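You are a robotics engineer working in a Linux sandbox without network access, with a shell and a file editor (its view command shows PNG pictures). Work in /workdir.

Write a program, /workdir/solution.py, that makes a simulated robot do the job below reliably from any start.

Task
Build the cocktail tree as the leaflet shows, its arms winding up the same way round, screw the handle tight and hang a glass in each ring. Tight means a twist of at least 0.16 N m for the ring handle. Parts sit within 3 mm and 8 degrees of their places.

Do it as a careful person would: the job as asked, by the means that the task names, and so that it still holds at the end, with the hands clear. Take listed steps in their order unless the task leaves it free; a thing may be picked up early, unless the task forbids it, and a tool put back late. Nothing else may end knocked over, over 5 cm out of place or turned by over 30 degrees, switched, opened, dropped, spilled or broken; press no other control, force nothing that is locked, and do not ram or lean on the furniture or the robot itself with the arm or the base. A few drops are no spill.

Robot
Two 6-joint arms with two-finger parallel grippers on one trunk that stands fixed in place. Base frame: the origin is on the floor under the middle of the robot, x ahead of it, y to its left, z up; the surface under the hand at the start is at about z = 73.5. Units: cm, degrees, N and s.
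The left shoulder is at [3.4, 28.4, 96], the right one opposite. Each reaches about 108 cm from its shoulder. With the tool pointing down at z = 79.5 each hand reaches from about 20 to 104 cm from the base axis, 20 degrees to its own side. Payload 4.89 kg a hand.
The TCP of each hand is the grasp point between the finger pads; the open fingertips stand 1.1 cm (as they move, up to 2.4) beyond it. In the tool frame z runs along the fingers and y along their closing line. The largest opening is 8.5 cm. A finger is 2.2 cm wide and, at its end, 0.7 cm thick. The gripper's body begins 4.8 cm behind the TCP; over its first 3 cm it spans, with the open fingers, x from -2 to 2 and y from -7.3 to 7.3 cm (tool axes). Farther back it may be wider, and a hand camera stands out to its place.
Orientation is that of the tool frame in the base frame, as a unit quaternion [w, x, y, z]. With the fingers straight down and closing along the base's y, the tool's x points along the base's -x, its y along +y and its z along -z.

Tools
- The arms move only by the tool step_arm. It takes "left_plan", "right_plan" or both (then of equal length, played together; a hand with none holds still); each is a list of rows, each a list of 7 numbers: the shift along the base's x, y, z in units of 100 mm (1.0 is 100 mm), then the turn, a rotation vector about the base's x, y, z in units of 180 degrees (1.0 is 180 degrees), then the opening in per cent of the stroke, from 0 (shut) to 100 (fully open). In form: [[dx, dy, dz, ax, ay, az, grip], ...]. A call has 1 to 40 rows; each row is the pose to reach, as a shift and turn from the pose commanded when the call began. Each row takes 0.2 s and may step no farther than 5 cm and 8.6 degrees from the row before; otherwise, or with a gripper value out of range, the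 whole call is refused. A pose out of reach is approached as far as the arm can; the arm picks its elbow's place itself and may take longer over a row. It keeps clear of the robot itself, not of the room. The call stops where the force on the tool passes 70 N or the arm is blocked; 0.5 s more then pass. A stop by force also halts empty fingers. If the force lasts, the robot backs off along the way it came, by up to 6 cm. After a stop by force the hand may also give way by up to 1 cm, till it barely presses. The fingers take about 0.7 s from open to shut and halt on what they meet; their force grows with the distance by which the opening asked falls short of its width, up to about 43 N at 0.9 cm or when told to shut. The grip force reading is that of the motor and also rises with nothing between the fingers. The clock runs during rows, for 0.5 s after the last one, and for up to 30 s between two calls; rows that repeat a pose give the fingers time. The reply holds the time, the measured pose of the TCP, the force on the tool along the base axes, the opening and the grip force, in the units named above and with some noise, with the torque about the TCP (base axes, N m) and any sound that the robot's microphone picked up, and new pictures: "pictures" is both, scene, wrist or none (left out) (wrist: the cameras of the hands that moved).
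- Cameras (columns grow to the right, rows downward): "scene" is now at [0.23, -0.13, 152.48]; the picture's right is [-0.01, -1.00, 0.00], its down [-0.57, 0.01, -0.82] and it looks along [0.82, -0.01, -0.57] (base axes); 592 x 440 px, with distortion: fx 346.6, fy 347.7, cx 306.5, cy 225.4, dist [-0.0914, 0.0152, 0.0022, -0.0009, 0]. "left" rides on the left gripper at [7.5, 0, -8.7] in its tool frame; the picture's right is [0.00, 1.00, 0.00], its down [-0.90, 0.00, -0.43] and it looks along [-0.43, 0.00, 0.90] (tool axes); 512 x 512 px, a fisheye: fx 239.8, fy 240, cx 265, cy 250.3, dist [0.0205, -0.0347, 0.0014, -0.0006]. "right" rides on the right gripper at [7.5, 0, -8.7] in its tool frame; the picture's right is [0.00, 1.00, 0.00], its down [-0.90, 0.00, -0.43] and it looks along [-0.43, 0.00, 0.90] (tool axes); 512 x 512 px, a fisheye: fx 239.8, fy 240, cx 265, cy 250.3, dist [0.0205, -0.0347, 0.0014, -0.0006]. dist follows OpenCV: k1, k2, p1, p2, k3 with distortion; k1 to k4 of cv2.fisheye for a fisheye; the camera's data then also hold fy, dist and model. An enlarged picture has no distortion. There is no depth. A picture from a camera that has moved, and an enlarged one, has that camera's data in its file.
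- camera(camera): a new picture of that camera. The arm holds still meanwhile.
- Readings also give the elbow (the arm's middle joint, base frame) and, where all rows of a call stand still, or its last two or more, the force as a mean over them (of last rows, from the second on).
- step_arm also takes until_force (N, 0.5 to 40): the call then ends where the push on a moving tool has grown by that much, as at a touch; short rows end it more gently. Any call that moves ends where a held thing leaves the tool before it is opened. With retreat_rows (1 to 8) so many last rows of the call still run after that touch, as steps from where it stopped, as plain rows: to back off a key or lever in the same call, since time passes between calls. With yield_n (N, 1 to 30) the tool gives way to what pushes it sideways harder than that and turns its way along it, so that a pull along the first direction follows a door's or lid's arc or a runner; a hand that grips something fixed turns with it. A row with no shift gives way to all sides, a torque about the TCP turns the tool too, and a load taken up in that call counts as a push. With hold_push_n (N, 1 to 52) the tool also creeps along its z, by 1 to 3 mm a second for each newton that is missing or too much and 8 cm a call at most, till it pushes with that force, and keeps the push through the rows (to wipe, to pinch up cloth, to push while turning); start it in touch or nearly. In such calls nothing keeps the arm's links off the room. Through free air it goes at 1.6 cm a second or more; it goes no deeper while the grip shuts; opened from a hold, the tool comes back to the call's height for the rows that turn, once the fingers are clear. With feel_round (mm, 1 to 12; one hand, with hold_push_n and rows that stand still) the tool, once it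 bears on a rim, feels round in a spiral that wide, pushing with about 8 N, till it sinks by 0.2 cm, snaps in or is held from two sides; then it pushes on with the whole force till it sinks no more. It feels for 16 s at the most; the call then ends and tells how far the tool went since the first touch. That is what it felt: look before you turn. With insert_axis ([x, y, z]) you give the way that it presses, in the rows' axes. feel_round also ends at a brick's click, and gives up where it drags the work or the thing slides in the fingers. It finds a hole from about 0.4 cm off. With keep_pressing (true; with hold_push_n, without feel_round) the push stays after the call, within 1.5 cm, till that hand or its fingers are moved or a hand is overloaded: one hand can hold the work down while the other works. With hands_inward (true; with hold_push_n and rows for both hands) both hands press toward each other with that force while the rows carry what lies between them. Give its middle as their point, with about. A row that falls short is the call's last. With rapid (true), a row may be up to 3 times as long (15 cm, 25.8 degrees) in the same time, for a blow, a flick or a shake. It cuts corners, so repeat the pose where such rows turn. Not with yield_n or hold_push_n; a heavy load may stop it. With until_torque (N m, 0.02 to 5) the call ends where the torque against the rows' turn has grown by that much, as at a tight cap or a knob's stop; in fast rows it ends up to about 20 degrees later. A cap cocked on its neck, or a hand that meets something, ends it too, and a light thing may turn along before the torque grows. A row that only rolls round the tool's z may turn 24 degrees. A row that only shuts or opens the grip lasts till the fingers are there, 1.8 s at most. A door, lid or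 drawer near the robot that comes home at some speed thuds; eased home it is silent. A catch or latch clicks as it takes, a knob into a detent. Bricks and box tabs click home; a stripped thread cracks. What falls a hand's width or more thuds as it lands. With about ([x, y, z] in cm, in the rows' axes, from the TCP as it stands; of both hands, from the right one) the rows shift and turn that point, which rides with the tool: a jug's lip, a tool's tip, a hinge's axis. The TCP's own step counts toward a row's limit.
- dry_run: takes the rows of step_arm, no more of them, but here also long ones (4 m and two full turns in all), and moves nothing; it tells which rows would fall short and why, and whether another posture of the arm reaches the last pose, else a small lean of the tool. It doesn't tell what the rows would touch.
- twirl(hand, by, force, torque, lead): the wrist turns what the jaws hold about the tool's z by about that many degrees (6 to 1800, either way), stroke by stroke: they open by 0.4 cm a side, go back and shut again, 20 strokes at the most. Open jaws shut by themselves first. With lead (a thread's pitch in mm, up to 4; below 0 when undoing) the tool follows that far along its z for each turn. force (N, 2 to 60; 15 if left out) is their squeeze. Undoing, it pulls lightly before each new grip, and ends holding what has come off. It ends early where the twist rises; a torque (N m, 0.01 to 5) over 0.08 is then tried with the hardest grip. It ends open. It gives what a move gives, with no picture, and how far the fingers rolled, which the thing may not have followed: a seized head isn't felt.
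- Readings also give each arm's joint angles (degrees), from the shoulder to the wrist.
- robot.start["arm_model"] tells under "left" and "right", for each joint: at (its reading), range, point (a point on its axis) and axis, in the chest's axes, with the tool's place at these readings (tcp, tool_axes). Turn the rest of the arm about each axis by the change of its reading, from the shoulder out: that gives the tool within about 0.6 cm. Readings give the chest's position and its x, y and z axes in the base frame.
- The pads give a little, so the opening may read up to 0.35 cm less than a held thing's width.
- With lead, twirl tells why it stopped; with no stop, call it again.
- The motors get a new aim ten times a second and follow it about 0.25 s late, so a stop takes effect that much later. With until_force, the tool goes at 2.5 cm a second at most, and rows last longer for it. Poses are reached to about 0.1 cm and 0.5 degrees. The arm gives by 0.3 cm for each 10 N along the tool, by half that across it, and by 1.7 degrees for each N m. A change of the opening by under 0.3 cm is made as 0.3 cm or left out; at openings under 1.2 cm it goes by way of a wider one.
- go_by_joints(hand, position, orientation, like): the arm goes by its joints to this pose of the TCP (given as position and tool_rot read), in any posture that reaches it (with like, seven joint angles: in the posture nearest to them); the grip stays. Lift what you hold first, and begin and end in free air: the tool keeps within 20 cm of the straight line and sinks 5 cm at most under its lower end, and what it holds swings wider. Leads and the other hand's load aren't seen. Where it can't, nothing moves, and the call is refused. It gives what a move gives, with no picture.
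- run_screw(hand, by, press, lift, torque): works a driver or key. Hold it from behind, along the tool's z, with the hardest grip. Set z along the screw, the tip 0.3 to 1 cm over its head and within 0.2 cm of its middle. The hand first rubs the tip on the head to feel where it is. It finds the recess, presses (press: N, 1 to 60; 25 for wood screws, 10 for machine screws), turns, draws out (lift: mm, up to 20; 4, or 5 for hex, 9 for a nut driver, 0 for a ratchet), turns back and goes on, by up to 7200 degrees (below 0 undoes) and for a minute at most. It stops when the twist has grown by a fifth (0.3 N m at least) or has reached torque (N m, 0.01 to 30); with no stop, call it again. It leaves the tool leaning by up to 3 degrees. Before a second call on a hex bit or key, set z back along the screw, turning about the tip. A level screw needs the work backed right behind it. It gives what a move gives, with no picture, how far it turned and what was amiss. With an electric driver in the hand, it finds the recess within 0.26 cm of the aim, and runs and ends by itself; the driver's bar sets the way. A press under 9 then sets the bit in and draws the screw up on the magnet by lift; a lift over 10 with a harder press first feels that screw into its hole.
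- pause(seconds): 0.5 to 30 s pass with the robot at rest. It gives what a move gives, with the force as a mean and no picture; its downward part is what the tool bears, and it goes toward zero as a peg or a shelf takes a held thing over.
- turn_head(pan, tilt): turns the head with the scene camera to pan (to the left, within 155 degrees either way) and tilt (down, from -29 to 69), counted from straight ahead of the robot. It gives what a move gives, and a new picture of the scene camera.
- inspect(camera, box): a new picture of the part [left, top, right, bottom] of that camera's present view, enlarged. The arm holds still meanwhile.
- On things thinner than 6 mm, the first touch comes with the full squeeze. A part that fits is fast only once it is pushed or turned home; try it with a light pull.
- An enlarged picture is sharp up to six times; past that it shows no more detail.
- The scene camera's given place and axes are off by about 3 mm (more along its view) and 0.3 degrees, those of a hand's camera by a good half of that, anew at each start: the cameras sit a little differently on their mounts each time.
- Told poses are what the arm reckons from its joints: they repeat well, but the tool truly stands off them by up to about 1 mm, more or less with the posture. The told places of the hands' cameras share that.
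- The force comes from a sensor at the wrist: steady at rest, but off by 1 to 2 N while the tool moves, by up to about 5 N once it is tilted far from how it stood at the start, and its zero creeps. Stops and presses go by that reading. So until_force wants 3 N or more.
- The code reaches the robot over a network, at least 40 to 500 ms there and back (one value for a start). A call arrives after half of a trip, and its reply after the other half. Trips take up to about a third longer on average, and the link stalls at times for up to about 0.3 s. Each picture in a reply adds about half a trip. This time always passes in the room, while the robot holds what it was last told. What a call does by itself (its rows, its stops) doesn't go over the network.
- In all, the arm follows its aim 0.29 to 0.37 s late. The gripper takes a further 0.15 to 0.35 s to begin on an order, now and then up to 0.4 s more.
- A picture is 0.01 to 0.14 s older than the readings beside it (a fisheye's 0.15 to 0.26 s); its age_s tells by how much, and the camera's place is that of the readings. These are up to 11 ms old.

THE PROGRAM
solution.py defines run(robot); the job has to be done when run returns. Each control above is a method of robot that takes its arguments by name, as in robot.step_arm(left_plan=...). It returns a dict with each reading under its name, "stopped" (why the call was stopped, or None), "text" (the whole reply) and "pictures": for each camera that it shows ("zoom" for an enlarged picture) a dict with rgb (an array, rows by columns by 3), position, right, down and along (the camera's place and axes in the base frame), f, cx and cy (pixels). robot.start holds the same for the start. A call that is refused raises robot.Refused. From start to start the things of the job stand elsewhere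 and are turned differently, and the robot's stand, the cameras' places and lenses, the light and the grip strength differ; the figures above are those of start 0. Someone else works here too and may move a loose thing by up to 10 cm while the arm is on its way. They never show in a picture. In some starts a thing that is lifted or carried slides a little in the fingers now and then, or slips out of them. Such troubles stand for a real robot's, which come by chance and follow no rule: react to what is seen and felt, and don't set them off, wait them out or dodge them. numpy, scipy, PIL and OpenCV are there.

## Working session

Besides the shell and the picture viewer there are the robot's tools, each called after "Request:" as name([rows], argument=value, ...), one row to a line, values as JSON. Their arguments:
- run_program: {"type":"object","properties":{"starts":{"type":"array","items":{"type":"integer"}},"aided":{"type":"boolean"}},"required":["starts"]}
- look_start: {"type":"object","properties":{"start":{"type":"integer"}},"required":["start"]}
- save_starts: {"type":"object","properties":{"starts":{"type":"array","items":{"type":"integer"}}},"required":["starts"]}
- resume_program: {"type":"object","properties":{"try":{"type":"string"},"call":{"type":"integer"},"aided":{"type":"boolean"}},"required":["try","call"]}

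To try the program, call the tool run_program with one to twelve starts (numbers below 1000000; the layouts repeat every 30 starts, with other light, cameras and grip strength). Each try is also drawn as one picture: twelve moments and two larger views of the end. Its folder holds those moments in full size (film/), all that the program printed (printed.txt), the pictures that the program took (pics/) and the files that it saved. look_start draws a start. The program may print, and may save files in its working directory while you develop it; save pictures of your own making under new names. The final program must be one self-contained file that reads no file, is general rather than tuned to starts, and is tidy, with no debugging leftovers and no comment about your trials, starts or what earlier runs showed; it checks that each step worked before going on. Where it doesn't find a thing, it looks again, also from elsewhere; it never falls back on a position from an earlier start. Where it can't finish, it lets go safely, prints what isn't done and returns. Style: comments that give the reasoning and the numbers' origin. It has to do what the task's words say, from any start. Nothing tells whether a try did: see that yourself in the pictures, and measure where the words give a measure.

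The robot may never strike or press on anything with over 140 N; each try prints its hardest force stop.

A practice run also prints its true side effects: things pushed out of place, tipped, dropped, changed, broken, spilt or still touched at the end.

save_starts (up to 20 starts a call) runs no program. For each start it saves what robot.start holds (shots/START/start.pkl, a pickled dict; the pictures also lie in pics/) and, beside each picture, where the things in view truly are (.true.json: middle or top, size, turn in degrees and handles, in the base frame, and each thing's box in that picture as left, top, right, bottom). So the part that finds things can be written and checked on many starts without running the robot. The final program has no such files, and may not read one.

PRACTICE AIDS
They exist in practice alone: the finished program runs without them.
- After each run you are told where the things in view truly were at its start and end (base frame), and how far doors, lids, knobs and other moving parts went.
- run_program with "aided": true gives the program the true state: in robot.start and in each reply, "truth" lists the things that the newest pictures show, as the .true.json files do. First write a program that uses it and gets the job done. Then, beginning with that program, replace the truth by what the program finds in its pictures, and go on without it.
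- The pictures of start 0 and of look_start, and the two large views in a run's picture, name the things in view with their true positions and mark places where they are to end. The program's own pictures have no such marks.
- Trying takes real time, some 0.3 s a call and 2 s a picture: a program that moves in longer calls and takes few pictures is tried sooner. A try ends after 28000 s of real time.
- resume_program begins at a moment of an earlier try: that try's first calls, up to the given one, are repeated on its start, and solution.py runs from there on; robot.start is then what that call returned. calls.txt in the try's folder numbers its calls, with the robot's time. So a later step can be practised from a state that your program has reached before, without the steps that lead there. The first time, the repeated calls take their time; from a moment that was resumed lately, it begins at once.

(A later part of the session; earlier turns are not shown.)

View /workdir/tmp/m.png

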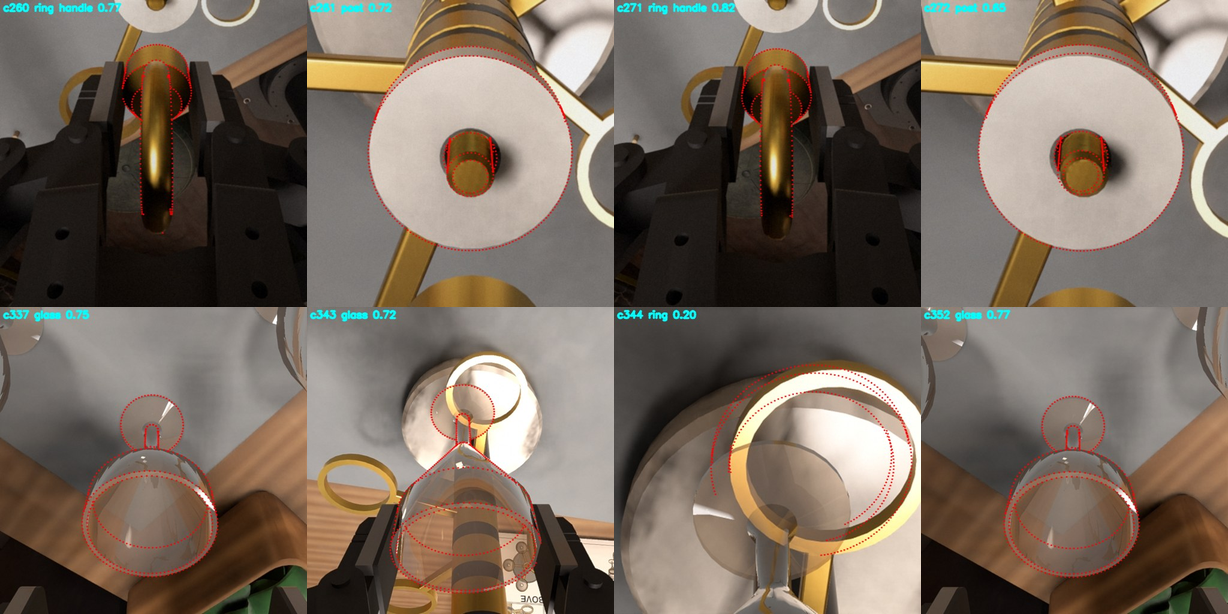

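```bash
cd /workdir && cat src/1_shapes.py && cat src/2_vision.py
```

```text
"""Build the cocktail tree, screw its handle tight and hang the five glasses.

The leaflet's order, from the marble base up its five-sided post: the long sleeve, an arm
pointing at the builder, four times a short spacer and an arm a fifth of a turn further
counter-clockwise (seen from above), the top collar, the ring handle, a glass in each ring.

Things are found by fitting the outlines of their known shapes to the pictures: roughly with
the head camera, then closely with the camera of the hand that takes them.
Units: cm, degrees and N, in the robot's base frame.
"""
import itertools
from collections import Counter, namedtuple

import cv2
import numpy as np
from scipy.ndimage import map_coordinates
from scipy.spatial import cKDTree
from scipy.spatial.transform import Rotation

UP = np.array([0.0, 0.0, 1.0])


class Setback(Exception):
    """A step went wrong in a way that a fresh look and another attempt may mend."""


def unit(v):
    return v / np.maximum(np.linalg.norm(v, axis=-1, keepdims=True), 1e-9)


def heading(angle):
    """Level unit vector(s) at this angle from the base's x."""
    a = np.radians(angle)
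    return np.stack([np.cos(a), np.sin(a), np.zeros_like(a)], -1)


def bearing(v):
    return np.degrees(np.arctan2(v[1], v[0]))


def wrap(angle, period=360.0):
    return (angle + period / 2) % period - period / 2


def spin(angle):
    """Matrix of a turn about the vertical."""
    return Rotation.from_rotvec(UP * np.radians(angle)).as_matrix()


def level_distance(a, b):
    return np.linalg.norm((np.asarray(a) - b)[..., :2], axis=-1)


# ---------------------------------------------------------------------------------------------
# Shapes. A solid tells its edges as seen from an eye (points with tangents, `gap` apart), which
# points lie inside it (to hide edges), and points on its skin (to keep the hands clear of it).

SKIN_DEPTH = 0.025    # points this close under a surface count as outside: no edge hides itself


def line(a, b, gap):
    count = max(2, int(np.linalg.norm(b - a) / gap))
    share = (np.arange(count)[:, None] + 0.5) / count
    return a + (b - a) * share, np.tile(unit(b - a), (count, 1))


def pentagon(radius, z):
    """Corners (the first one twice) of a pentagon with a flat side towards +x."""
    return radius * heading(36.0 + 72 * np.arange(6)) + UP * z


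def loop(radius, z, five_sided, gap):
    if five_sided:
        return [line(a, b, gap) for a, b in itertools.pairwise(pentagon(radius, z))]
    angles = np.linspace(0, 360, max(8, int(2 * np.pi * radius / gap)), endpoint=False)
    return [(radius * heading(angles) + UP * z, heading(angles + 90))]


class Column:
    """Upright round or five-sided solid. Profile and bore list (radius, z) from the bottom up."""

    def __init__(self, profile, bore=(), five_sided=False, five_sided_bore=False, x=0.0):
        self.profile, self.bore = np.array(profile, float), np.array(bore, float)
        self.five_sided, self.five_sided_bore = five_sided, five_sided_bore
        self.centre = np.array([x, 0.0, 0.0])

    def raised(self, z):
        return Column(self.profile + [0, z], self.bore + [0, z], self.five_sided, self.five_sided_bore)

    def edges(self, eye, gap):
        eye = eye - self.centre
        found = [e for r, z in self.profile for e in loop(r, z, self.five_sided, gap)]
        found += [e for r, z in self.bore for e in loop(r, z, self.five_sided_bore, gap)]
        for (r0, z0), (r1, z1) in itertools.pairwise(self.profile):
            if self.five_sided:
                sides = 36.0 + 72 * np.arange(5)
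            else:
                # A cone's outline runs where the sight lines touch its section at eye level.
                cosine = (r0 + (r1 - r0) * (eye[2] - z0) / (z1 - z0)) / (np.hypot(*eye[:2]) + 1e-6)
                half = np.degrees(np.arccos(np.clip(cosine, -1, 1)))
                sides = bearing(eye) + np.array([half, -half]) if abs(cosine) < 0.97 else []
            found += [line(r0 * heading(a) + UP * z0, r1 * heading(a) + UP * z1, gap) for a in sides]
        return [(points + self.centre, tangents) for points, tangents in found]

    def contains(self, points):
        points = points - self.centre
        z = points[..., 2]

        def radius(five_sided):
            if five_sided:
                return (points @ heading(72.0 * np.arange(5)).T).max(-1) / np.cos(np.radians(36))
            return np.hypot(points[..., 0], points[..., 1])

        outer = np.interp(z, self.profile[:, 1], self.profile[:, 0], left=0, right=0)
        inside = radius(self.five_sided) < outer - SKIN_DEPTH
        if len(self.bore):
            inner = np.interp(z, self.bore[:, 1], self.bore[:, 0])
            inside &= radius(self.five_sided_bore) > inner + SKIN_DEPTH
        return inside

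    def skin(self):
        low, high = self.profile[[0, -1], 1]
        levels = np.linspace(low, high, 2 + int(high - low))
        radii = np.interp(levels, self.profile[:, 1], self.profile[:, 0])
        return np.vstack([loop(r, z, False, 1.1)[0][0] for r, z in zip(radii, levels)]) + self.centre


class Bar:
    """Level bar along x, resting on z = 0."""

    def __init__(self, start, end, half_width, height):
        self.low, self.high = np.array([start, -half_width, 0]), np.array([end, half_width, height])

    def edges(self, eye, gap):
        return [line(np.array([self.low[0], y, z]), np.array([self.high[0], y, z]), gap)
                for y in (self.low[1], self.high[1]) for z in (0, self.high[2])]

    def contains(self, points):
        return ((points > self.low + SKIN_DEPTH) & (points < self.high - SKIN_DEPTH)).all(-1)

    def skin(self):
        return np.vstack([points for points, _ in self.edges(None, 1.0)])


class Hoop:
    """Ring of round wire, standing in the x-z plane."""

    def __init__(self, radius, wire, z):
        self.radius, self.wire, self.centre = radius, wire, UP * z

    def core(self, gap):
        points, tangents = loop(self.radius, 0, False, gap)[0]
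        return points[:, [0, 2, 1]] + self.centre, tangents[:, [0, 2, 1]]

    def edges(self, eye, gap):
        points, tangents = self.core(gap)
        sights = unit(points - eye)
        across = unit(np.cross(tangents, sights)) * self.wire
        found = [(points + across, tangents), (points - across, tangents)]
        # Seen edgewise, the ring ends in two round caps, where the wire runs along the sight line.
        along = (tangents * sights).sum(1)
        for end in (along.argmin(), along.argmax()):
            plane = np.array([unit(across[end]), np.cross(sights[end], unit(across[end]))])
            rim, rim_tangents = loop(self.wire, 0, False, gap)[0]
            found.append((points[end] + rim[:, :2] @ plane, rim_tangents[:, :2] @ plane))
        return found

    def contains(self, points):
        x, y, z = np.moveaxis(points - self.centre, -1, 0)
        return np.hypot(np.hypot(x, z) - self.radius, y) < self.wire - 2 * SKIN_DEPTH

    def skin(self):
        points, _ = self.core(1.0)
        return self.centre + (points - self.centre) * (1 + self.wire / self.radius)


class Kind:
    """A kind of part; its origin is the middle of its underside.

    period: the turn after which it looks the same (0: round). width: across the grip.
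    bite: how far below its top the fingertips reach. detail: the piece that close-ups show.
    """

    def __init__(self, name, solids, colour=None, period=0, width=0.0, bite=0.0, detail=None):
        self.name, self.solids, self.colour, self.period = name, solids, colour, period
        self.width, self.bite, self.detail = width, bite, detail or self
        self.skin = np.vstack([solid.skin() for solid in solids])
        low, high = self.skin.min(0), self.skin.max(0)
        self.height, self.middle = high[2], (low + high) / 2
        self.size = np.linalg.norm(self.skin - self.middle, axis=1).max()
        self.radius = solids[0].profile[:, 0].max()


# The kit's measures, read from enlarged pictures of the hand cameras.
BASE_HEIGHT = 2.65
POST_TOP = 23.7       # above the mat; the threaded stud begins here
STUD_TOP = 25.9
POST_RADIUS = 0.855   # to its corners; the arms' holes are 0.03 wider, the spacers' 0.05
ARM_LENGTH = 8.5      # from the hub's axis to the middle of the ring
RING_HEIGHT = 0.5
GLASS_DROP = 7.05     # a glass's cone meets the ring's bore this far above its foot

STUD = Column([(0.385, POST_TOP), (0.385, STUD_TOP - 0.1), (0.29, STUD_TOP)])
ARM_HUB = Column([(1.6, 0), (1.6, 2)], [(0.885, 0), (0.885, 2)], five_sided_bore=True)
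ARM_RING = Column([(2.55, 0), (2.55, RING_HEIGHT)], [(2.1, 0), (2.1, RING_HEIGHT)], x=ARM_LENGTH)

POST_END = Kind('post', [Column([(POST_RADIUS, POST_TOP - 0.5), (0.48, POST_TOP)], five_sided=True), STUD],
                period=72)
HUB = Kind('hub', [ARM_HUB, Bar(1.6, 2.6, 0.36, RING_HEIGHT)], period=360)

BASE = Kind('base', [Column([(7, 0.45), (7, 2.25), (6.6, BASE_HEIGHT)]),
                     Column([(0.8, BASE_HEIGHT), (0.8, POST_TOP - 0.4)]), STUD],
            'white', width=1.55, bite=5.2, detail=POST_END)
SLEEVE = Kind('long sleeve', [Column([(1.6, 0), (1.6, 7.5)], [(0.9, 7.38), (1.02, 7.5)])],
              'dark', width=3.2, bite=2.4)
SPACER = Kind('short spacer', [Column([(1.6, 0), (1.6, 1)], [(0.9, 0.12), (1.02, 1)])],
              'dark', width=3.2, bite=0.86)
# The fingertips stay 0.2 above the spoke, so the hub can be taken from any side.
ARM = Kind('ring arm', [ARM_HUB, Bar(1.6, 6.0, 0.36, RING_HEIGHT), ARM_RING],
           'brass', period=360, width=3.2, bite=1.3, detail=HUB)
COLLAR = Kind('top collar', [Column([(1.8, 0), (1.8, 0.8)], [(0.44, 0.08), (0.47, 0.8)])],
              'white', width=3.6, bite=0.66)
# Taken by its round hub, which centres it; the ring stands edgewise between the fingers.
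HANDLE = Kind('ring handle', [Column([(1.28, 0), (1.28, 1.48), (0.88, 2.17)]), Hoop(2.07, 0.39, 3.95)],
              'brass', period=180, width=2.6, bite=5.85)
GLASS = Kind('glass', [Column([(0.4, 3.5), (2.7, 8.3), (2.7, 10)], [(0, 3.8), (2.5, 8.3), (2.5, 10)]),
                       Column([(0.37, 0.6), (0.37, 3.5)]), Column([(1.9, 0.05), (0.37, 0.6)])],
             width=5.4, bite=2.1)
RING = Kind('ring', [Column(ARM_RING.profile, ARM_RING.bore)])

STACK = [SLEEVE, ARM] + [SPACER, ARM] * 4 + [COLLAR]
KIT = STACK + [HANDLE] + [GLASS] * 5


class Thing:
    """A part of some kind, at a place and turned by a rotation matrix."""

    def __init__(self, kind, place, rot=np.eye(3), score=0.0):
        self.kind, self.place, self.rot, self.score = kind, np.array(place, float), rot, score

    @property
    def yaw(self):
        return bearing(self.rot[:, 0])

    @property
    def tilt(self):
        return np.degrees(np.arccos(min(1.0, self.rot[2, 2])))

    @property
    def middle(self):
        return self.world(self.kind.middle)

    @property
    def skin(self):
        return self.world(self.kind.skin)

    def world(self, points):
        return points @ self.rot.T + self.place

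    def local(self, points):
        return (points - self.place) @ self.rot

    def shifted(self, shift):
        return Thing(self.kind, self.place + shift, self.rot, self.score)

    def carried(self, place, rot):
        """This thing, given in some frame, when that frame stands at place and rot."""
        return Thing(self.kind, rot @ self.place + place, rot @ self.rot, self.score)

    def seen_from(self, place, rot):
        """This thing in the frame that stands at place and rot."""
        return self.carried(-place @ rot, rot.T)

    def hides(self, points, eye):
        """Which points the eye cannot see for this thing."""
        sight = unit(eye - points)
        along = ((self.middle - points) * sight).sum(1)
        miss = np.linalg.norm(points + sight * along[:, None] - self.middle, axis=1)
        near = (miss < self.kind.size + 0.5) & (along > -self.kind.size)
        hidden = np.zeros(len(points), bool)
        if near.any():
            # Fine steps next to the point, where its own body is, then even ones across the thing.
            across = along[near, None] + np.arange(-self.kind.size, self.kind.size, 0.25)
            close = np.tile([0.08, 0.16, 0.28], (near.sum(), 1))
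            steps = np.hstack([close, np.maximum(across, 0.08)])
            probes = self.local(points[near, None] + sight[near, None] * steps[..., None])
            hidden[near] = np.any([solid.contains(probes).any(1) for solid in self.kind.solids], 0)
        return hidden

    def outline(self, eye, gap, others=()):
        """Points and tangents of the edges that the eye sees, with others in the way."""
        edges = [e for solid in self.kind.solids for e in solid.edges(self.local(eye), gap)]
        points = self.world(np.vstack([e[0] for e in edges]))
        tangents = np.vstack([e[1] for e in edges]) @ self.rot.T
        # An edge that runs along the sight line has no direction in the picture.
        seen = np.linalg.norm(np.cross(tangents, unit(points - eye)), axis=1) > 0.25
        for body in (self, *others):
            seen[seen] = ~body.hides(points[seen], eye)
        return points[seen], tangents[seen]


# ---------------------------------------------------------------------------------------------
# Vision

DIRECTIONS = 12       # edge directions told apart when searching


class Picture:
    """An enlarged (so undistorted) picture and its edges. `others` are known to be in view."""

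    def __init__(self, shot, mount_error=np.zeros(3), others=()):
        self.rgb, self.others = shot['rgb'], list(others)
        self.eye = np.asarray(shot['position']) + mount_error
        self.axes = np.array([shot['right'], shot['down'], shot['along']])
        self.focal, self.centre = shot['f'], np.array([shot['cx'], shot['cy']])
        self.limit = np.array(self.rgb.shape[1::-1]) - 1
        self.smooth = cv2.GaussianBlur(self.rgb.astype(np.float32), (0, 0), 1.0)
        # Logarithms make edges independent of exposure and colour cast; the 40 calms dark grain.
        tone = np.log(self.smooth + 40)
        gx, gy = (cv2.Sobel(tone, cv2.CV_32F, *order) / 8 for order in ((1, 0), (0, 1)))
        self.tensor = (gx * gx - gy * gy).sum(2), 2 * (gx * gy).sum(2)
        # The calmest quarter of the picture shows the grain; an edge has to stand out from it.
        self.faint = max(0.010, 3.0 * np.percentile(np.hypot(*self.tensor), 25) ** 0.5)
        self.maps = {}

    def project(self, points):
        local = (points - self.eye) @ self.axes.T
        return local[..., :2] / np.maximum(local[..., 2:], 0.1) * self.focal + self.centre

    def scale(self, point):
        """Pixels per cm at a point."""
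        return self.focal / ((point - self.eye) @ self.axes[2])

    def shows(self, pixels, border=0):
        return ((pixels >= border) & (pixels <= self.limit - border)).all(-1)

    def normals(self, points, tangents):
        along = unit(self.project(points + 0.01 * tangents) - self.project(points))
        return np.stack([-along[:, 1], along[:, 0]], 1)

    def strength(self, angle, pixels=None):
        """Contrast across an edge whose normal has this angle, less the contrast along it."""
        a, b = self.tensor if pixels is None else (
            map_coordinates(t, [pixels[..., 1], pixels[..., 0]], order=1) for t in self.tensor)
        return np.sqrt(np.maximum(a * np.cos(2 * angle) + b * np.sin(2 * angle), 0))

    def edge_maps(self, slack):
        """For each direction, how sure (0 to 1) an edge is within `slack` pixels."""
        if slack not in self.maps:
            disc = cv2.getStructuringElement(cv2.MORPH_ELLIPSE, (2 * slack + 1,) * 2)
            maps = []
            for k in range(DIRECTIONS):
                strength = self.strength(np.pi * k / DIRECTIONS).astype(np.float32)
                sure = strength ** 2 / (strength ** 2 + (1.5 * self.faint) ** 2)
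                # Where edges crowd (print, wood grain), one more of them proves little.
                sure = np.maximum(sure - 0.6 * cv2.blur(sure, (8 * slack + 13,) * 2), 0)
                maps.append(cv2.GaussianBlur(cv2.dilate(sure, disc), (0, 0), 0.5 * slack))
            self.maps[slack] = np.array(maps)
        return self.maps[slack]

    def colour_mask(self, colour):
        """Pixels of a part's colour, judged against the grey mat."""
        if colour not in self.maps:
            tone = np.log(self.smooth + 5)
            cast = np.abs(tone - tone[..., 1:2]).max(2)
            grey = (cast < 0.25) & (self.smooth[..., 1] > 60) & (self.smooth[..., 1] < 215)
            mat = np.median(tone[grey], 0) if grey.any() else np.median(tone)
            red, green, blue = np.moveaxis(tone - mat, 2, 0)
            self.maps.update(dark=green < -0.35,
                             white=(green > 0.15) & (blue - green > -0.2),
                             brass=(blue - green < -0.3) & (red - green < 0.6 * (green - blue)))
        return self.maps[colour]

    def sample(self, image, points, *layer):
        """The image's mean over each row of points, of which 40 % may fall outside at no cost."""
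        pixels = self.project(points)
        column, row = np.moveaxis(np.clip(np.rint(pixels), 0, self.limit).astype(int), -1, 0)
        shown = self.shows(pixels)
        return (image[(*layer, row, column)] * shown).sum(1) / np.maximum(shown.sum(1), 0.6 * shown.shape[1])


def match(picture, thing, shifts, slack, count=120):
    """How well the thing's outline lies on edges (0 to 1) at each shift, within slack (cm)."""
    gap = np.clip(thing.kind.size / 12, 0.15, 0.6)
    points, tangents = thing.outline(picture.eye, gap, picture.others)
    if len(points) < 12:
        return np.zeros(len(shifts))
    some = np.linspace(0, len(points) - 1, min(count, len(points))).astype(int)
    points, normals = points[some], picture.normals(points[some], tangents[some])
    direction = np.rint(np.arctan2(normals[:, 1], normals[:, 0]) / np.pi * DIRECTIONS).astype(int)
    maps = picture.edge_maps(max(1, round(slack * picture.scale(thing.middle))))
    return np.concatenate([picture.sample(maps, points + batch[:, None], direction % DIRECTIONS)
                           for batch in np.array_split(shifts, 1 + len(shifts) // 4000)])


def grid(half_x, half_y, step):
    """Level shifts that fill a rectangle about the origin."""
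    x, y = (step * np.arange(-int(half / step), int(half / step) + 1) for half in (half_x, half_y))
    return np.stack(np.meshgrid(x, y, [0.0]), -1).reshape(-1, 3)


def search(picture, thing, reach, step, turns=(0,), rises=(0,)):
    """The best match for a thing within `reach` of where it is thought to be."""
    shifts = np.vstack([grid(reach, reach, step) + UP * rise for rise in rises])
    best = Thing(thing.kind, thing.place, thing.rot, -1.0)
    for turn in turns:
        turned = Thing(thing.kind, thing.place, spin(turn) @ thing.rot)
        scores = match(picture, turned, shifts, 0.5 * step)
        if scores.max() > best.score:
            best = Thing(thing.kind, thing.place + shifts[scores.argmax()], turned.rot, scores.max())
    return best


def edge_offsets(picture, points, normals, reach):
    """Pixels from each point to the best edge along its normal, and whether there is one."""
    steps = np.arange(-np.ceil(reach) - 1, np.ceil(reach) + 1.1, 0.5)
    probes = picture.project(points)[:, None] + steps[:, None] * normals[:, None]
    strength = picture.strength(np.arctan2(normals[:, 1:], normals[:, :1]), probes)
    before, here, after = strength[:, :-2], strength[:, 1:-1], strength[:, 2:]
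    # Any clear ridge counts nearly as much as the strongest, so the nearest tends to win.
    merit = ((here >= before) & (here > after) & (here > picture.faint)) * (
        here / (here + 3 * picture.faint) * np.exp(-0.5 * (steps[1:-1] / reach) ** 2))
    index = np.arange(len(points)), merit.argmax(1)
    bend = np.minimum(before[index] - 2 * here[index] + after[index], -1e-9)
    between = np.clip(0.5 * (before[index] - after[index]) / bend, -0.5, 0.5)
    return steps[1:-1][index[1]] + 0.5 * between, merit[index] > 0


def refine(pictures, thing, slack, rise=0.0, tilt=0.0):
    """Pull the outline onto the edges, starting within `slack` of them.

    rise (cm) and tilt (degrees) tell how far the thing may differ in height and from its present
    axis. The result's score is the share of the outline that lies on an edge.
    """
    start, kind = thing, thing.kind
    # Expected spread of shift and turn; the edges' own is taken as 0.1 cm, as their errors go together.
    spread = np.maximum([1, 1, rise, *np.radians([tilt, tilt, 10 if kind.period else 0])], 1e-5)
    for reach in slack * np.array([1, 1, 0.7, 0.5, 0.35, 0.25, 0.15, 0.15]):
        rows, offsets, weights, close = [], [], [], []
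        for picture in pictures:
            scale = picture.scale(thing.middle)
            points, tangents = thing.outline(picture.eye, max(0.06, 6 / scale), picture.others)
            shown = picture.shows(picture.project(points), 4)
            points, normals = points[shown], picture.normals(points[shown], tangents[shown])
            pixels = max(reach * scale, 2.5)
            offset, found = edge_offsets(picture, points, normals, pixels)
            moved = picture.project(points[:, None] + 0.01 * np.eye(3)) - picture.project(points)[:, None]
            slope = (moved * normals[:, None]).sum(2) / (0.01 * scale)
            rows.append(np.hstack([slope, np.cross(points - thing.middle, slope)]))
            offsets.append(offset / scale)
            weights.append(found / (1 + (2 * offset / pixels) ** 2) ** 2)
            close.append(found & (np.abs(offset) < max(1.5, 0.02 * scale)))
        rows, offsets, weights, close = map(np.concatenate, (rows, offsets, weights, close))
        if len(rows) < 20:
            return Thing(kind, start.place, start.rot, 0.0)
        gone = np.r_[thing.middle - start.middle, Rotation.from_matrix(thing.rot @ start.rot.T).as_rotvec()]
        weighted = rows.T * weights / 0.1 ** 2
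        step = np.linalg.solve(weighted @ rows + np.diag(spread ** -2), weighted @ offsets - gone / spread ** 2)
        rot = Rotation.from_rotvec(step[3:]).as_matrix() @ thing.rot
        thing = Thing(kind, thing.middle + step[:3] - rot @ kind.middle, rot, close.mean())
    return thing


def locate(picture, thing, reach, turn=0.0, rise=0.0, tilt=0.0):
    """Search a close picture for the thing, within reach and rise (cm) and turn (degrees)."""
    step = max(0.05, reach / 12)
    turn_step = np.degrees(1.5 * step / thing.kind.size) if thing.kind.period else 0.0
    turns = np.linspace(-turn, turn, 1 + 2 * int(np.ceil(turn / turn_step))) if turn_step else (0,)
    found = search(picture, thing, reach, step, turns, 0.3 * np.arange(-int(rise / 0.3), int(rise / 0.3) + 1))
    if step > 0.1:
        found = search(picture, found, step, step / 3, {-0.4 * turn_step, 0, 0.4 * turn_step})
    return refine([picture], found, 0.12, rise, tilt)


def crowded(thing, others):
    """Whether the thing would stand where another one is."""
    return any(level_distance(thing.place, other.place) < 0.8 * (thing.kind.radius + other.kind.radius)
               for other in others)


def candidates(picture, kind, places, most):
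    """The likeliest things of a kind that stand at some of these places."""
    places = places[picture.shows(picture.project(places + kind.middle[2] * UP))]
    radius, top = kind.solids[0].profile[-1]
    face = 0.8 * radius * heading(np.arange(0, 360, 30.0)) + UP * top

    def coloured(places):
        return picture.sample(picture.colour_mask(kind.colour), face + places[:, None])

    if kind.colour:
        # Colour rules out nearly all places before the outline is tried.
        places = places[coloured(places) > 0.55]
    if not len(places):
        return []
    # A part that is not round is first sought by its round hub alone.
    probe = Thing(Kind('hub', kind.solids[:1]) if kind.period else kind, places.mean(0))
    scores, found = match(picture, probe, places - probe.place, 0.12, 60), []
    while len(found) < most and len(places) and scores.max() > 0.25:
        thing = Thing(kind, places[scores.argmax()])
        rest = level_distance(places, thing.place) > 1.6 * kind.radius
        places, scores = places[rest], scores[rest]
        centre = thing.place[None] + kind.middle[2] * UP
        if crowded(thing, picture.others) or any(o.hides(centre, picture.eye)[0] for o in picture.others):
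            continue
        thing = search(picture, thing, 0.5, 0.25, np.arange(0, kind.period or 1, 8.0))
        thing = search(picture, thing, 0.3, 0.15, np.arange(-6, 7, 2) if kind.period else (0,))
        thing = refine([picture], thing, 0.2)
        thing.score = match(picture, thing, np.zeros((1, 3)), 0.08, 200)[0]
        if kind.colour:
            thing.score *= min(1.0, coloured(thing.place[None])[0] / 0.7)
        found.append(thing)
    return found


def take_stock(pictures, wanted, places):
    """The best matches for the wanted kinds and counts; what is found hides what lies behind it."""
    found = []
    for kind in (BASE, SLEEVE, ARM, HANDLE, COLLAR, SPACER, GLASS):
        best = []
        offered = [thing for picture in pictures if wanted[kind]
                   for thing in candidates(picture, kind, places, wanted[kind] + 2)]
        for thing in sorted(offered, key=lambda thing: -thing.score):
            if len(best) < wanted[kind] and thing.score > 0.44 and not crowded(thing, best):
                best.append(thing)
        for picture in pictures:
            picture.others += best
        found += best
    return found
```

```bash
cd /workdir && cat src/3_motion.py
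```

```text
# ---------------------------------------------------------------------------------------------
# Motion. A pose is [x, y, z, yaw, lean]. The fingers always close along a level line, square to
# the yaw. At lean 0 they point down; a positive lean swings their tips towards the yaw and puts
# the hand's camera underneath, a negative one swings them away and puts the camera on top.

RISE = np.array([0.0, 0.0, 1.0, 0.0, 0.0])
POSE_WEIGHTS = np.array([1, 1, 1, 0.3, 0.3])    # a degree swings the wrist by about 0.3 cm

# The arms' measures, as robot.start['arm_model'] gives them.
SHOULDER = np.array([6.0, 42.0, 0.0])     # where the first two joints' axes meet, from the chest
UPPER_ARM, FOREARM, WRIST_OFFSET, WRIST_LINK, TOOL_LENGTH = 42.5, 39.2, 13.4, 10.0, 24.2
ROLL_LIMIT = 171.0    # the last joint stops at 175
LINK_RADIUS = 5.0     # generous for the forearm and the wrist's housings
STROKE = 8.5
PAD_HALF_WIDTH = 1.1

FAST, STEADY, SLOW = 4.5, 2.5, 0.8        # cm a row
CLUTTER_HEIGHT = 25.0                     # the leaflet, the tallest thing beside the mat, is 23


def attitude(pose):
    """Rotation matrices of poses; their columns are the tool's axes."""
    yaw, lean = pose[..., 3], np.radians(pose[..., 4:])
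    along, across = heading(yaw) * np.sin(lean) - UP * np.cos(lean), heading(yaw + 90)
    return np.stack([np.cross(across, along), across, along], -1)


def finger_reach(width):
    """How far the fingertips stand beyond the TCP: they swing on links 5.7 long."""
    return np.sqrt(5.7 ** 2 - (width / 2 - 0.55) ** 2) - 3.27


def hand_boxes(width):
    """Low and high corners of boxes, in the tool's frame, that cover the hand's +y half."""
    half, tip = width / 2, finger_reach(width)
    boxes = np.array([[-1.1, half, tip - 3.8, 1.1, half + 0.9, tip],                  # pad
                      [-1.4, half, tip - 5.8, 1.4, half + 3.3, tip - 3.7],            # finger's root
                      [-2.0, half, -4.8, 2.0, half + 1.6, max(tip - 4.0, -4.8)],      # its inner link
                      [-2.0, 0.0, -9.8, 2.0, min(half + 4.6, 7.3), -4.8],             # knuckles
                      [-3.8, 0.0, -15.0, 3.8, 3.8, -8.0],                             # body
                      [-5.5, 0.0, -11.7, 10.0, 1.7, -8.0]])                           # camera's bracket
    return boxes[:, :3], boxes[:, 3:]


def grip_poses(thing, yaws, lean):
    """Poses that take an upright thing from these yaws.

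    A leaning pad dips with one corner; that corner goes beside the thing's axis, so the pads
    bear on it along an upright line even where it is only 1 cm high.
    """
    yaws, kind, slant = np.asarray(yaws, float), thing.kind, np.radians(lean)
    tip, corner = finger_reach(kind.width), PAD_HALF_WIDTH * np.clip(lean / 35, -1, 1)
    ahead = tip * np.sin(slant) - corner * np.cos(slant)
    dip = tip * np.cos(slant) + PAD_HALF_WIDTH * abs(np.sin(slant))
    places = thing.place + UP * (kind.height - kind.bite + dip) - ahead * heading(yaws)
    return np.concatenate([places, yaws[..., None], np.full_like(yaws, lean)[..., None]], -1)


def fill_in(corners, pace):
    """Poses along straight legs, at most `pace` cm and 7 degrees apart (a row allows 8.6)."""
    legs = []
    for a, b in itertools.pairwise(corners):
        count = max(np.linalg.norm((b - a)[:3]) / pace, np.linalg.norm((b - a)[3:]) / 7, 1)
        legs.append(np.linspace(a, b, 1 + int(np.ceil(count)))[1:])
    return legs


class Room:
    """What a hand keeps clear of: known things, the table, and unknown clutter round the kit."""

    def __init__(self, things, mat, free_area):
        self.points = np.vstack([thing.skin for thing in things] + [np.zeros(3)])
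        self.nearest, self.mat, (self.low, self.high) = cKDTree(self.points), mat, free_area

    def over_clutter(self, points):
        x, y, z = np.moveaxis(points, -1, 0)
        inside = np.minimum.reduce([self.high[0] - x, self.high[1] - y, y - self.low[1]])
        return np.maximum.reduce([inside, self.low[0] - x, z - self.mat - CLUTTER_HEIGHT])

    def clearance(self, points):
        return np.minimum.reduce([self.nearest.query(points, distance_upper_bound=10)[0],
                                  points[..., 2] - self.mat, self.over_clutter(points)])


def enlarge(robot, name, lens, local, radius):
    """Enlarged picture of a ball about a point, which is given in the camera's frame."""
    size = np.array(lens['rgb'].shape[1::-1])
    off_axis = np.hypot(*local[:2]) + 1e-9
    angle = np.arctan2(off_axis, local[2])
    if lens.get('model') == 'fisheye':
        spread, stretch = angle, 1.0
    else:
        spread, stretch = np.tan(angle), 1 / np.cos(angle)
    spread *= 1 + lens['dist'][0] * spread ** 2 + lens['dist'][1] * spread ** 4
    # Past six times an enlargement shows no more detail.
    share = np.clip(2 * lens['f'] * stretch * radius / np.linalg.norm(local) / size[0], 1 / 6, 0.9)
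    half = share * size / 2
    middle = np.clip([lens['cx'], lens['cy']] + lens['f'] * spread * local[:2] / off_axis, half, size - half)
    box = [int(v) for v in (*(middle - half), *(middle + half))]
    return robot.inspect(camera=name, box=box)['pictures']['zoom']


class Hand:
    """One arm with its gripper and camera. `load` is what it holds, in the tool's frame."""

    def __init__(self, robot, side):
        self.robot, self.side, self.reply = robot, side, robot.start
        self.outward = 1 if side == 'left' else -1
        self.shoulder = robot.start['chest position'] + SHOULDER * [1, self.outward, 1]
        # In front of the shoulder and to the side: out of the head camera's view of the table.
        self.rest = np.r_[self.shoulder + [42, 14 * self.outward, 8], 0, 0]
        self.load, self.source, self.opening = None, None, STROKE
        self.take_measured_pose()
        self.lens = robot.start['pictures'][side]
        self.camera_place = (self.lens['position'] - self.place) @ self.rot
        self.camera_axes = np.array([self.lens[axis] for axis in ('right', 'down', 'along')]) @ self.rot
        self.mount_error = np.zeros(3)

    def reading(self, name):
        return np.asarray(self.reply[f'{self.side}_{name}'])

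    @property
    def place(self):
        return self.reading('position')

    @property
    def rot(self):
        return Rotation.from_quat(np.roll(self.reading('tool_rot'), -1)).as_matrix()

    @property
    def held(self):
        """The load, where it is in the room."""
        return self.load.carried(self.place, self.rot)

    @property
    def width(self):
        return self.load.kind.width if self.load else self.opening

    @property
    def grips(self):
        """Whether the fingers are held apart by the load; they may read 0.35 under its width."""
        return -0.45 < self.reading('width') - self.load.kind.width < 0.25

    def take_measured_pose(self):
        rot = self.rot
        self.aim = self.place, rot
        yaw = bearing(rot[:, 1]) - 90
        lean = np.degrees(np.arctan2(rot[:, 2] @ heading(yaw), -rot[2, 2]))
        self.pose = self.unwound(np.r_[self.place, yaw, lean])

    def posture(self, poses):
        """For poses: the arm's spare reach, the last joint's roll, the bearing of the arm's plane,
        and points along its forearm and wrist."""
        _, across, along = np.moveaxis(attitude(poses), -1, 0)
        wrist = poses[..., :3] - TOOL_LENGTH * along
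        x, y, _ = np.moveaxis(wrist - self.shoulder, -1, 0)
        aside = np.arcsin(np.minimum(WRIST_OFFSET / np.hypot(x, y), 1))
        plane = np.degrees(np.arctan2(y, x) + self.outward * aside)
        forward, normal = heading(plane), heading(plane + 90)
        link = unit(np.cross(along, normal))
        roll = np.degrees(np.arctan2(-(across * link).sum(-1), (across * np.cross(link, along)).sum(-1)))
        joint = wrist - WRIST_LINK * link
        end = joint + self.outward * WRIST_OFFSET * normal
        span = np.linalg.norm(end - self.shoulder, axis=-1)
        bend = np.arccos(np.clip((UPPER_ARM ** 2 + span ** 2 - FOREARM ** 2) / (2 * UPPER_ARM * span), -1, 1))
        slope = (np.arcsin((end - self.shoulder)[..., 2] / span) + bend)[..., None]
        elbow = self.shoulder + UPPER_ARM * (forward * np.cos(slope) + UP * np.sin(slope))
        links = [(end, elbow, np.linspace(0, 0.6, 7)), (end, joint, np.linspace(-0.15, 1, 5)),
                 (joint, wrist, np.linspace(-0.3, 1, 5)), (wrist, poses[..., :3], np.linspace(-0.12, 0.3, 4))]
        points = np.stack([a + (b - a) * share for a, b, shares in links for share in shares], -2)
        return UPPER_ARM + FOREARM - span, roll, plane, points

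    def unwound(self, pose):
        """The pose with its yaw counted as the last joint counts it, which cannot turn past its stop."""
        _, roll, plane, _ = self.posture(pose)
        return np.r_[pose[:3], plane + roll + wrap(pose[3] - plane - roll), pose[4]]

    def clearance(self, poses, room, width, load=None):
        """Least gap to the room at each pose, up to 4 cm; negative where the arm cannot get there."""
        spare, roll, _, links = self.posture(poses)
        gaps = np.full(len(poses), -9.0)
        good = (spare > 0.3) & (np.abs(roll) < ROLL_LIMIT)
        if not good.any():
            return gaps
        places, rots = poses[good, :3], attitude(poses[good])
        low, high = hand_boxes(width)

        def in_room(points):
            return places[:, None] + points @ rots.transpose(0, 2, 1)

        corners = np.array([[(x, y, z) for x in (a[0], b[0]) for y in (-b[1], b[1]) for z in (a[2], b[2])]
                            for a, b in zip(low, high)])
        gap = np.minimum.reduce([room.clearance(links[good]).min(1) - LINK_RADIUS,
                                 room.over_clutter(in_room(np.vstack(corners))).min(1),
                                 in_room(np.vstack(corners[3:]))[..., 2].min(1) - room.mat])
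        if load is not None:
            gap = np.minimum(gap, room.clearance(in_room(load.skin[::2])).min(1))
        # The boxes lie within 12 cm of a point 7 cm behind the TCP.
        pairs = cKDTree(places - 7 * rots[..., 2]).sparse_distance_matrix(room.nearest, 16, output_type='ndarray')
        local = np.einsum('ni,nij->nj', room.points[pairs['j']] - places[pairs['i']], rots[pairs['i']])
        local[:, 1] = np.abs(local[:, 1])
        outside = np.maximum(np.maximum(low - local[:, None], local[:, None] - high), 0)
        np.minimum.at(gap, pairs['i'], np.linalg.norm(outside, axis=2).min(1))
        gaps[good] = np.minimum(gap, 4.0)
        return gaps

    def route(self, goal, room):
        """Corners of a clear way: ways grow from both ends until two meet, then corners are cut."""
        ends = np.array([self.unwound(self.pose), self.unwound(goal)])
        snug = np.maximum(self.clearance(ends, room, self.width, self.load), 0)

        def advance(a, b):
            """The farthest pose on the straight leg from a to b to which all is clear, and if that is b."""
            leg = np.vstack([a, *fill_in([a, b], 2.0)])
            # The way may be as tight as its ends where it leaves them, but widens to 2.5 cm. It
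            # also climbs, to pass over whatever someone may have moved since the last look.
            away = np.linalg.norm(leg[1:, None, :3] - ends[:, :3], axis=2)
            wanted = np.clip((snug - 0.3 + 0.12 * away).min(1), 0.0, 2.5)
            floor = np.minimum((ends[:, 2] + 0.6 * (away - 9)).min(1), room.mat + 20)
            # A jump of the roll means that the wrist would flip on the way.
            clear = ((self.clearance(leg[1:], room, self.width, self.load) >= wanted) & (leg[1:, 2] > floor)
                     & (np.abs(np.diff(self.posture(leg)[1])) < 30))
            return leg[np.append(~clear, True).argmax()], clear.all()

        def grow(ways, target):
            tips = np.array([way[-1] for way in ways])
            way = ways[np.linalg.norm((tips - target) * POSE_WEIGHTS, axis=1).argmin()]
            tip, arrived = advance(way[-1], target)
            ways.append(way + [tip])
            return arrived

        def straighten(way):
            poses, corners = np.vstack([way[0], *fill_in(way, 5.0)]), [0]
            while corners[-1] < len(poses) - 1:
                here = corners[-1]
                corners.append(next((k for k in range(len(poses) - 1, here, -1) if advance(poses[here], poses[k])[1]),
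                                    here + 1))
            return list(poses[corners])

        dice, trees = np.random.default_rng(0), ([[ends[0]]], [[ends[1]]])
        for count in range(1500):
            between = ends[0] + (ends[1] - ends[0]) * np.clip(dice.uniform(-0.5, 1.5), 0, 1)
            aside = dice.uniform([-45, -35, -5, -60, -25], [10, 35, 35, 60, 25]) * dice.random() ** 0.5
            target = between + aside
            target[4] = np.clip(target[4], -55, 50)    # flatter than this, the wrist's joints may line up
            grow(trees[count % 2], target)
            if grow(trees[1 - count % 2], trees[count % 2][-1][-1]):
                return straighten(straighten(trees[1][-1] + trees[0][-1][::-1])[::-1])[1:]
        raise Setback(f'the {self.side} hand finds no clear way')

    def play(self, poses, **options):
        """Run through close-set poses. Returns why the robot stopped early, if it did."""
        while len(poses):
            place, rot = self.aim
            turns = Rotation.from_matrix(attitude(poses[:40]) @ rot.T).as_rotvec() / np.pi
            # A rotation vector is unambiguous only below half a turn.
            count = np.append(np.linalg.norm(turns, axis=1) > 0.9, True).argmax()
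            rows = np.c_[(poses[:count, :3] - place) / 10, turns[:count], np.full(count, 100 * self.opening / STROKE)]
            self.reply = self.robot.step_arm(**{f'{self.side}_plan': rows.tolist()}, **options)
            if self.reply['stopped']:
                self.take_measured_pose()
                return self.reply['stopped']
            # Rows count from the commanded pose, which is never told. Reckon it from the rows, and
            # blend in the measured pose: fully where they differ by more than the arm's 0.1 cm.
            self.pose, poses = poses[count - 1], poses[count:]
            place, rot = self.pose[:3], attitude(self.pose)
            shift, turn = self.place - place, Rotation.from_matrix(self.rot @ rot.T).as_rotvec()
            trust = 1.0 if np.linalg.norm(shift) > 0.12 or np.linalg.norm(turn) > 0.012 else 0.3
            self.aim = place + trust * shift, Rotation.from_rotvec(trust * turn).as_matrix() @ rot
        return None

    def move(self, *corners, pace=STEADY, **options):
        """Go straight from corner to corner, halting at each, as the arm follows 0.35 s late."""
        legs = fill_in([self.pose, *map(self.unwound, corners)], pace)
        halts = [np.vstack([leg, leg[-1], leg[-1]]) for leg in legs[:-1]]
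        return self.play(np.vstack(halts + legs[-1:]), **options)

    def go(self, *corners, pace=STEADY):
        """A move that nothing should stop."""
        stopped = corners and self.move(*corners, pace=pace)
        if stopped:
            raise Setback(f'the {self.side} hand was stopped: {stopped}')

    def travel(self, goal, room):
        self.go(*self.route(goal, room), pace=FAST if self.load is None else STEADY)

    def roll(self, angle, step, **options):
        """Turn the upright tool on the spot, by at most 40 rows of `step` degrees."""
        rows = np.zeros((int(np.ceil(abs(angle) / step)), 7))
        rows[:, 5], rows[:, 6] = np.linspace(0, angle / 180, len(rows) + 1)[1:], 100 * self.opening / STROKE
        self.reply = self.robot.step_arm(**{f'{self.side}_plan': rows.tolist()}, **options)
        self.take_measured_pose()
        return self.reply['stopped']

    def set_opening(self, width):
        self.opening = float(np.clip(width, 0, STROKE))
        self.play(np.array([self.pose, self.pose]))

    def pose_for(self, goal, yaw=None):
        """The pose that stands the load upright at the goal's place, and at its yaw if none is given."""
        axis = self.load.rot[:, 2]
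        pose = np.array([0, 0, 0, 0, np.degrees(np.arctan2(-axis[0], -axis[2]))])
        pose[3] = goal.yaw - bearing(attitude(pose) @ self.load.rot[:, 0]) if yaw is None else yaw
        pose[:3] = goal.place - attitude(pose) @ self.load.place
        return pose

    def hides(self, points, eye):
        """Which points the hand's own camera cannot see for the fingers."""
        low, high = (corners[:-1] for corners in hand_boxes(self.reading('width') + 0.2))
        start, ends = (eye - self.place) @ self.rot, (points - self.place) @ self.rot
        ends[:, 1] = np.abs(ends[:, 1])
        # Where, from the eye (0) to the point (1), a sight line crosses each pair of a box's faces.
        crossings = (np.array([low, high])[:, None] - start) / (ends - start + 1e-9)[:, None]
        return (crossings.min(0).max(2) < np.minimum(crossings.max(0).min(2), 1)).any(1)

    def look(self, point, radius, others=()):
        local = self.camera_axes @ ((point - self.place) @ self.rot - self.camera_place)
        shot = enlarge(self.robot, self.side, self.lens, local, radius)
        return Picture(shot, self.rot @ self.mount_error, [self, *others])

    def measure(self, thing, reach, turn=6.0, rise=0.0, tilt=0.0, others=()):
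        """The thing as a close-up shows it, and that picture."""
        detail = Thing(thing.kind.detail, thing.place, thing.rot)
        if self.load and self.load.kind is not thing.kind:
            others = [*others, self.held]
        picture = self.look(detail.middle, detail.kind.size + reach, others)
        seen = locate(picture, detail, reach, turn, rise, tilt)
        return Thing(thing.kind, seen.place, seen.rot, seen.score), picture
```

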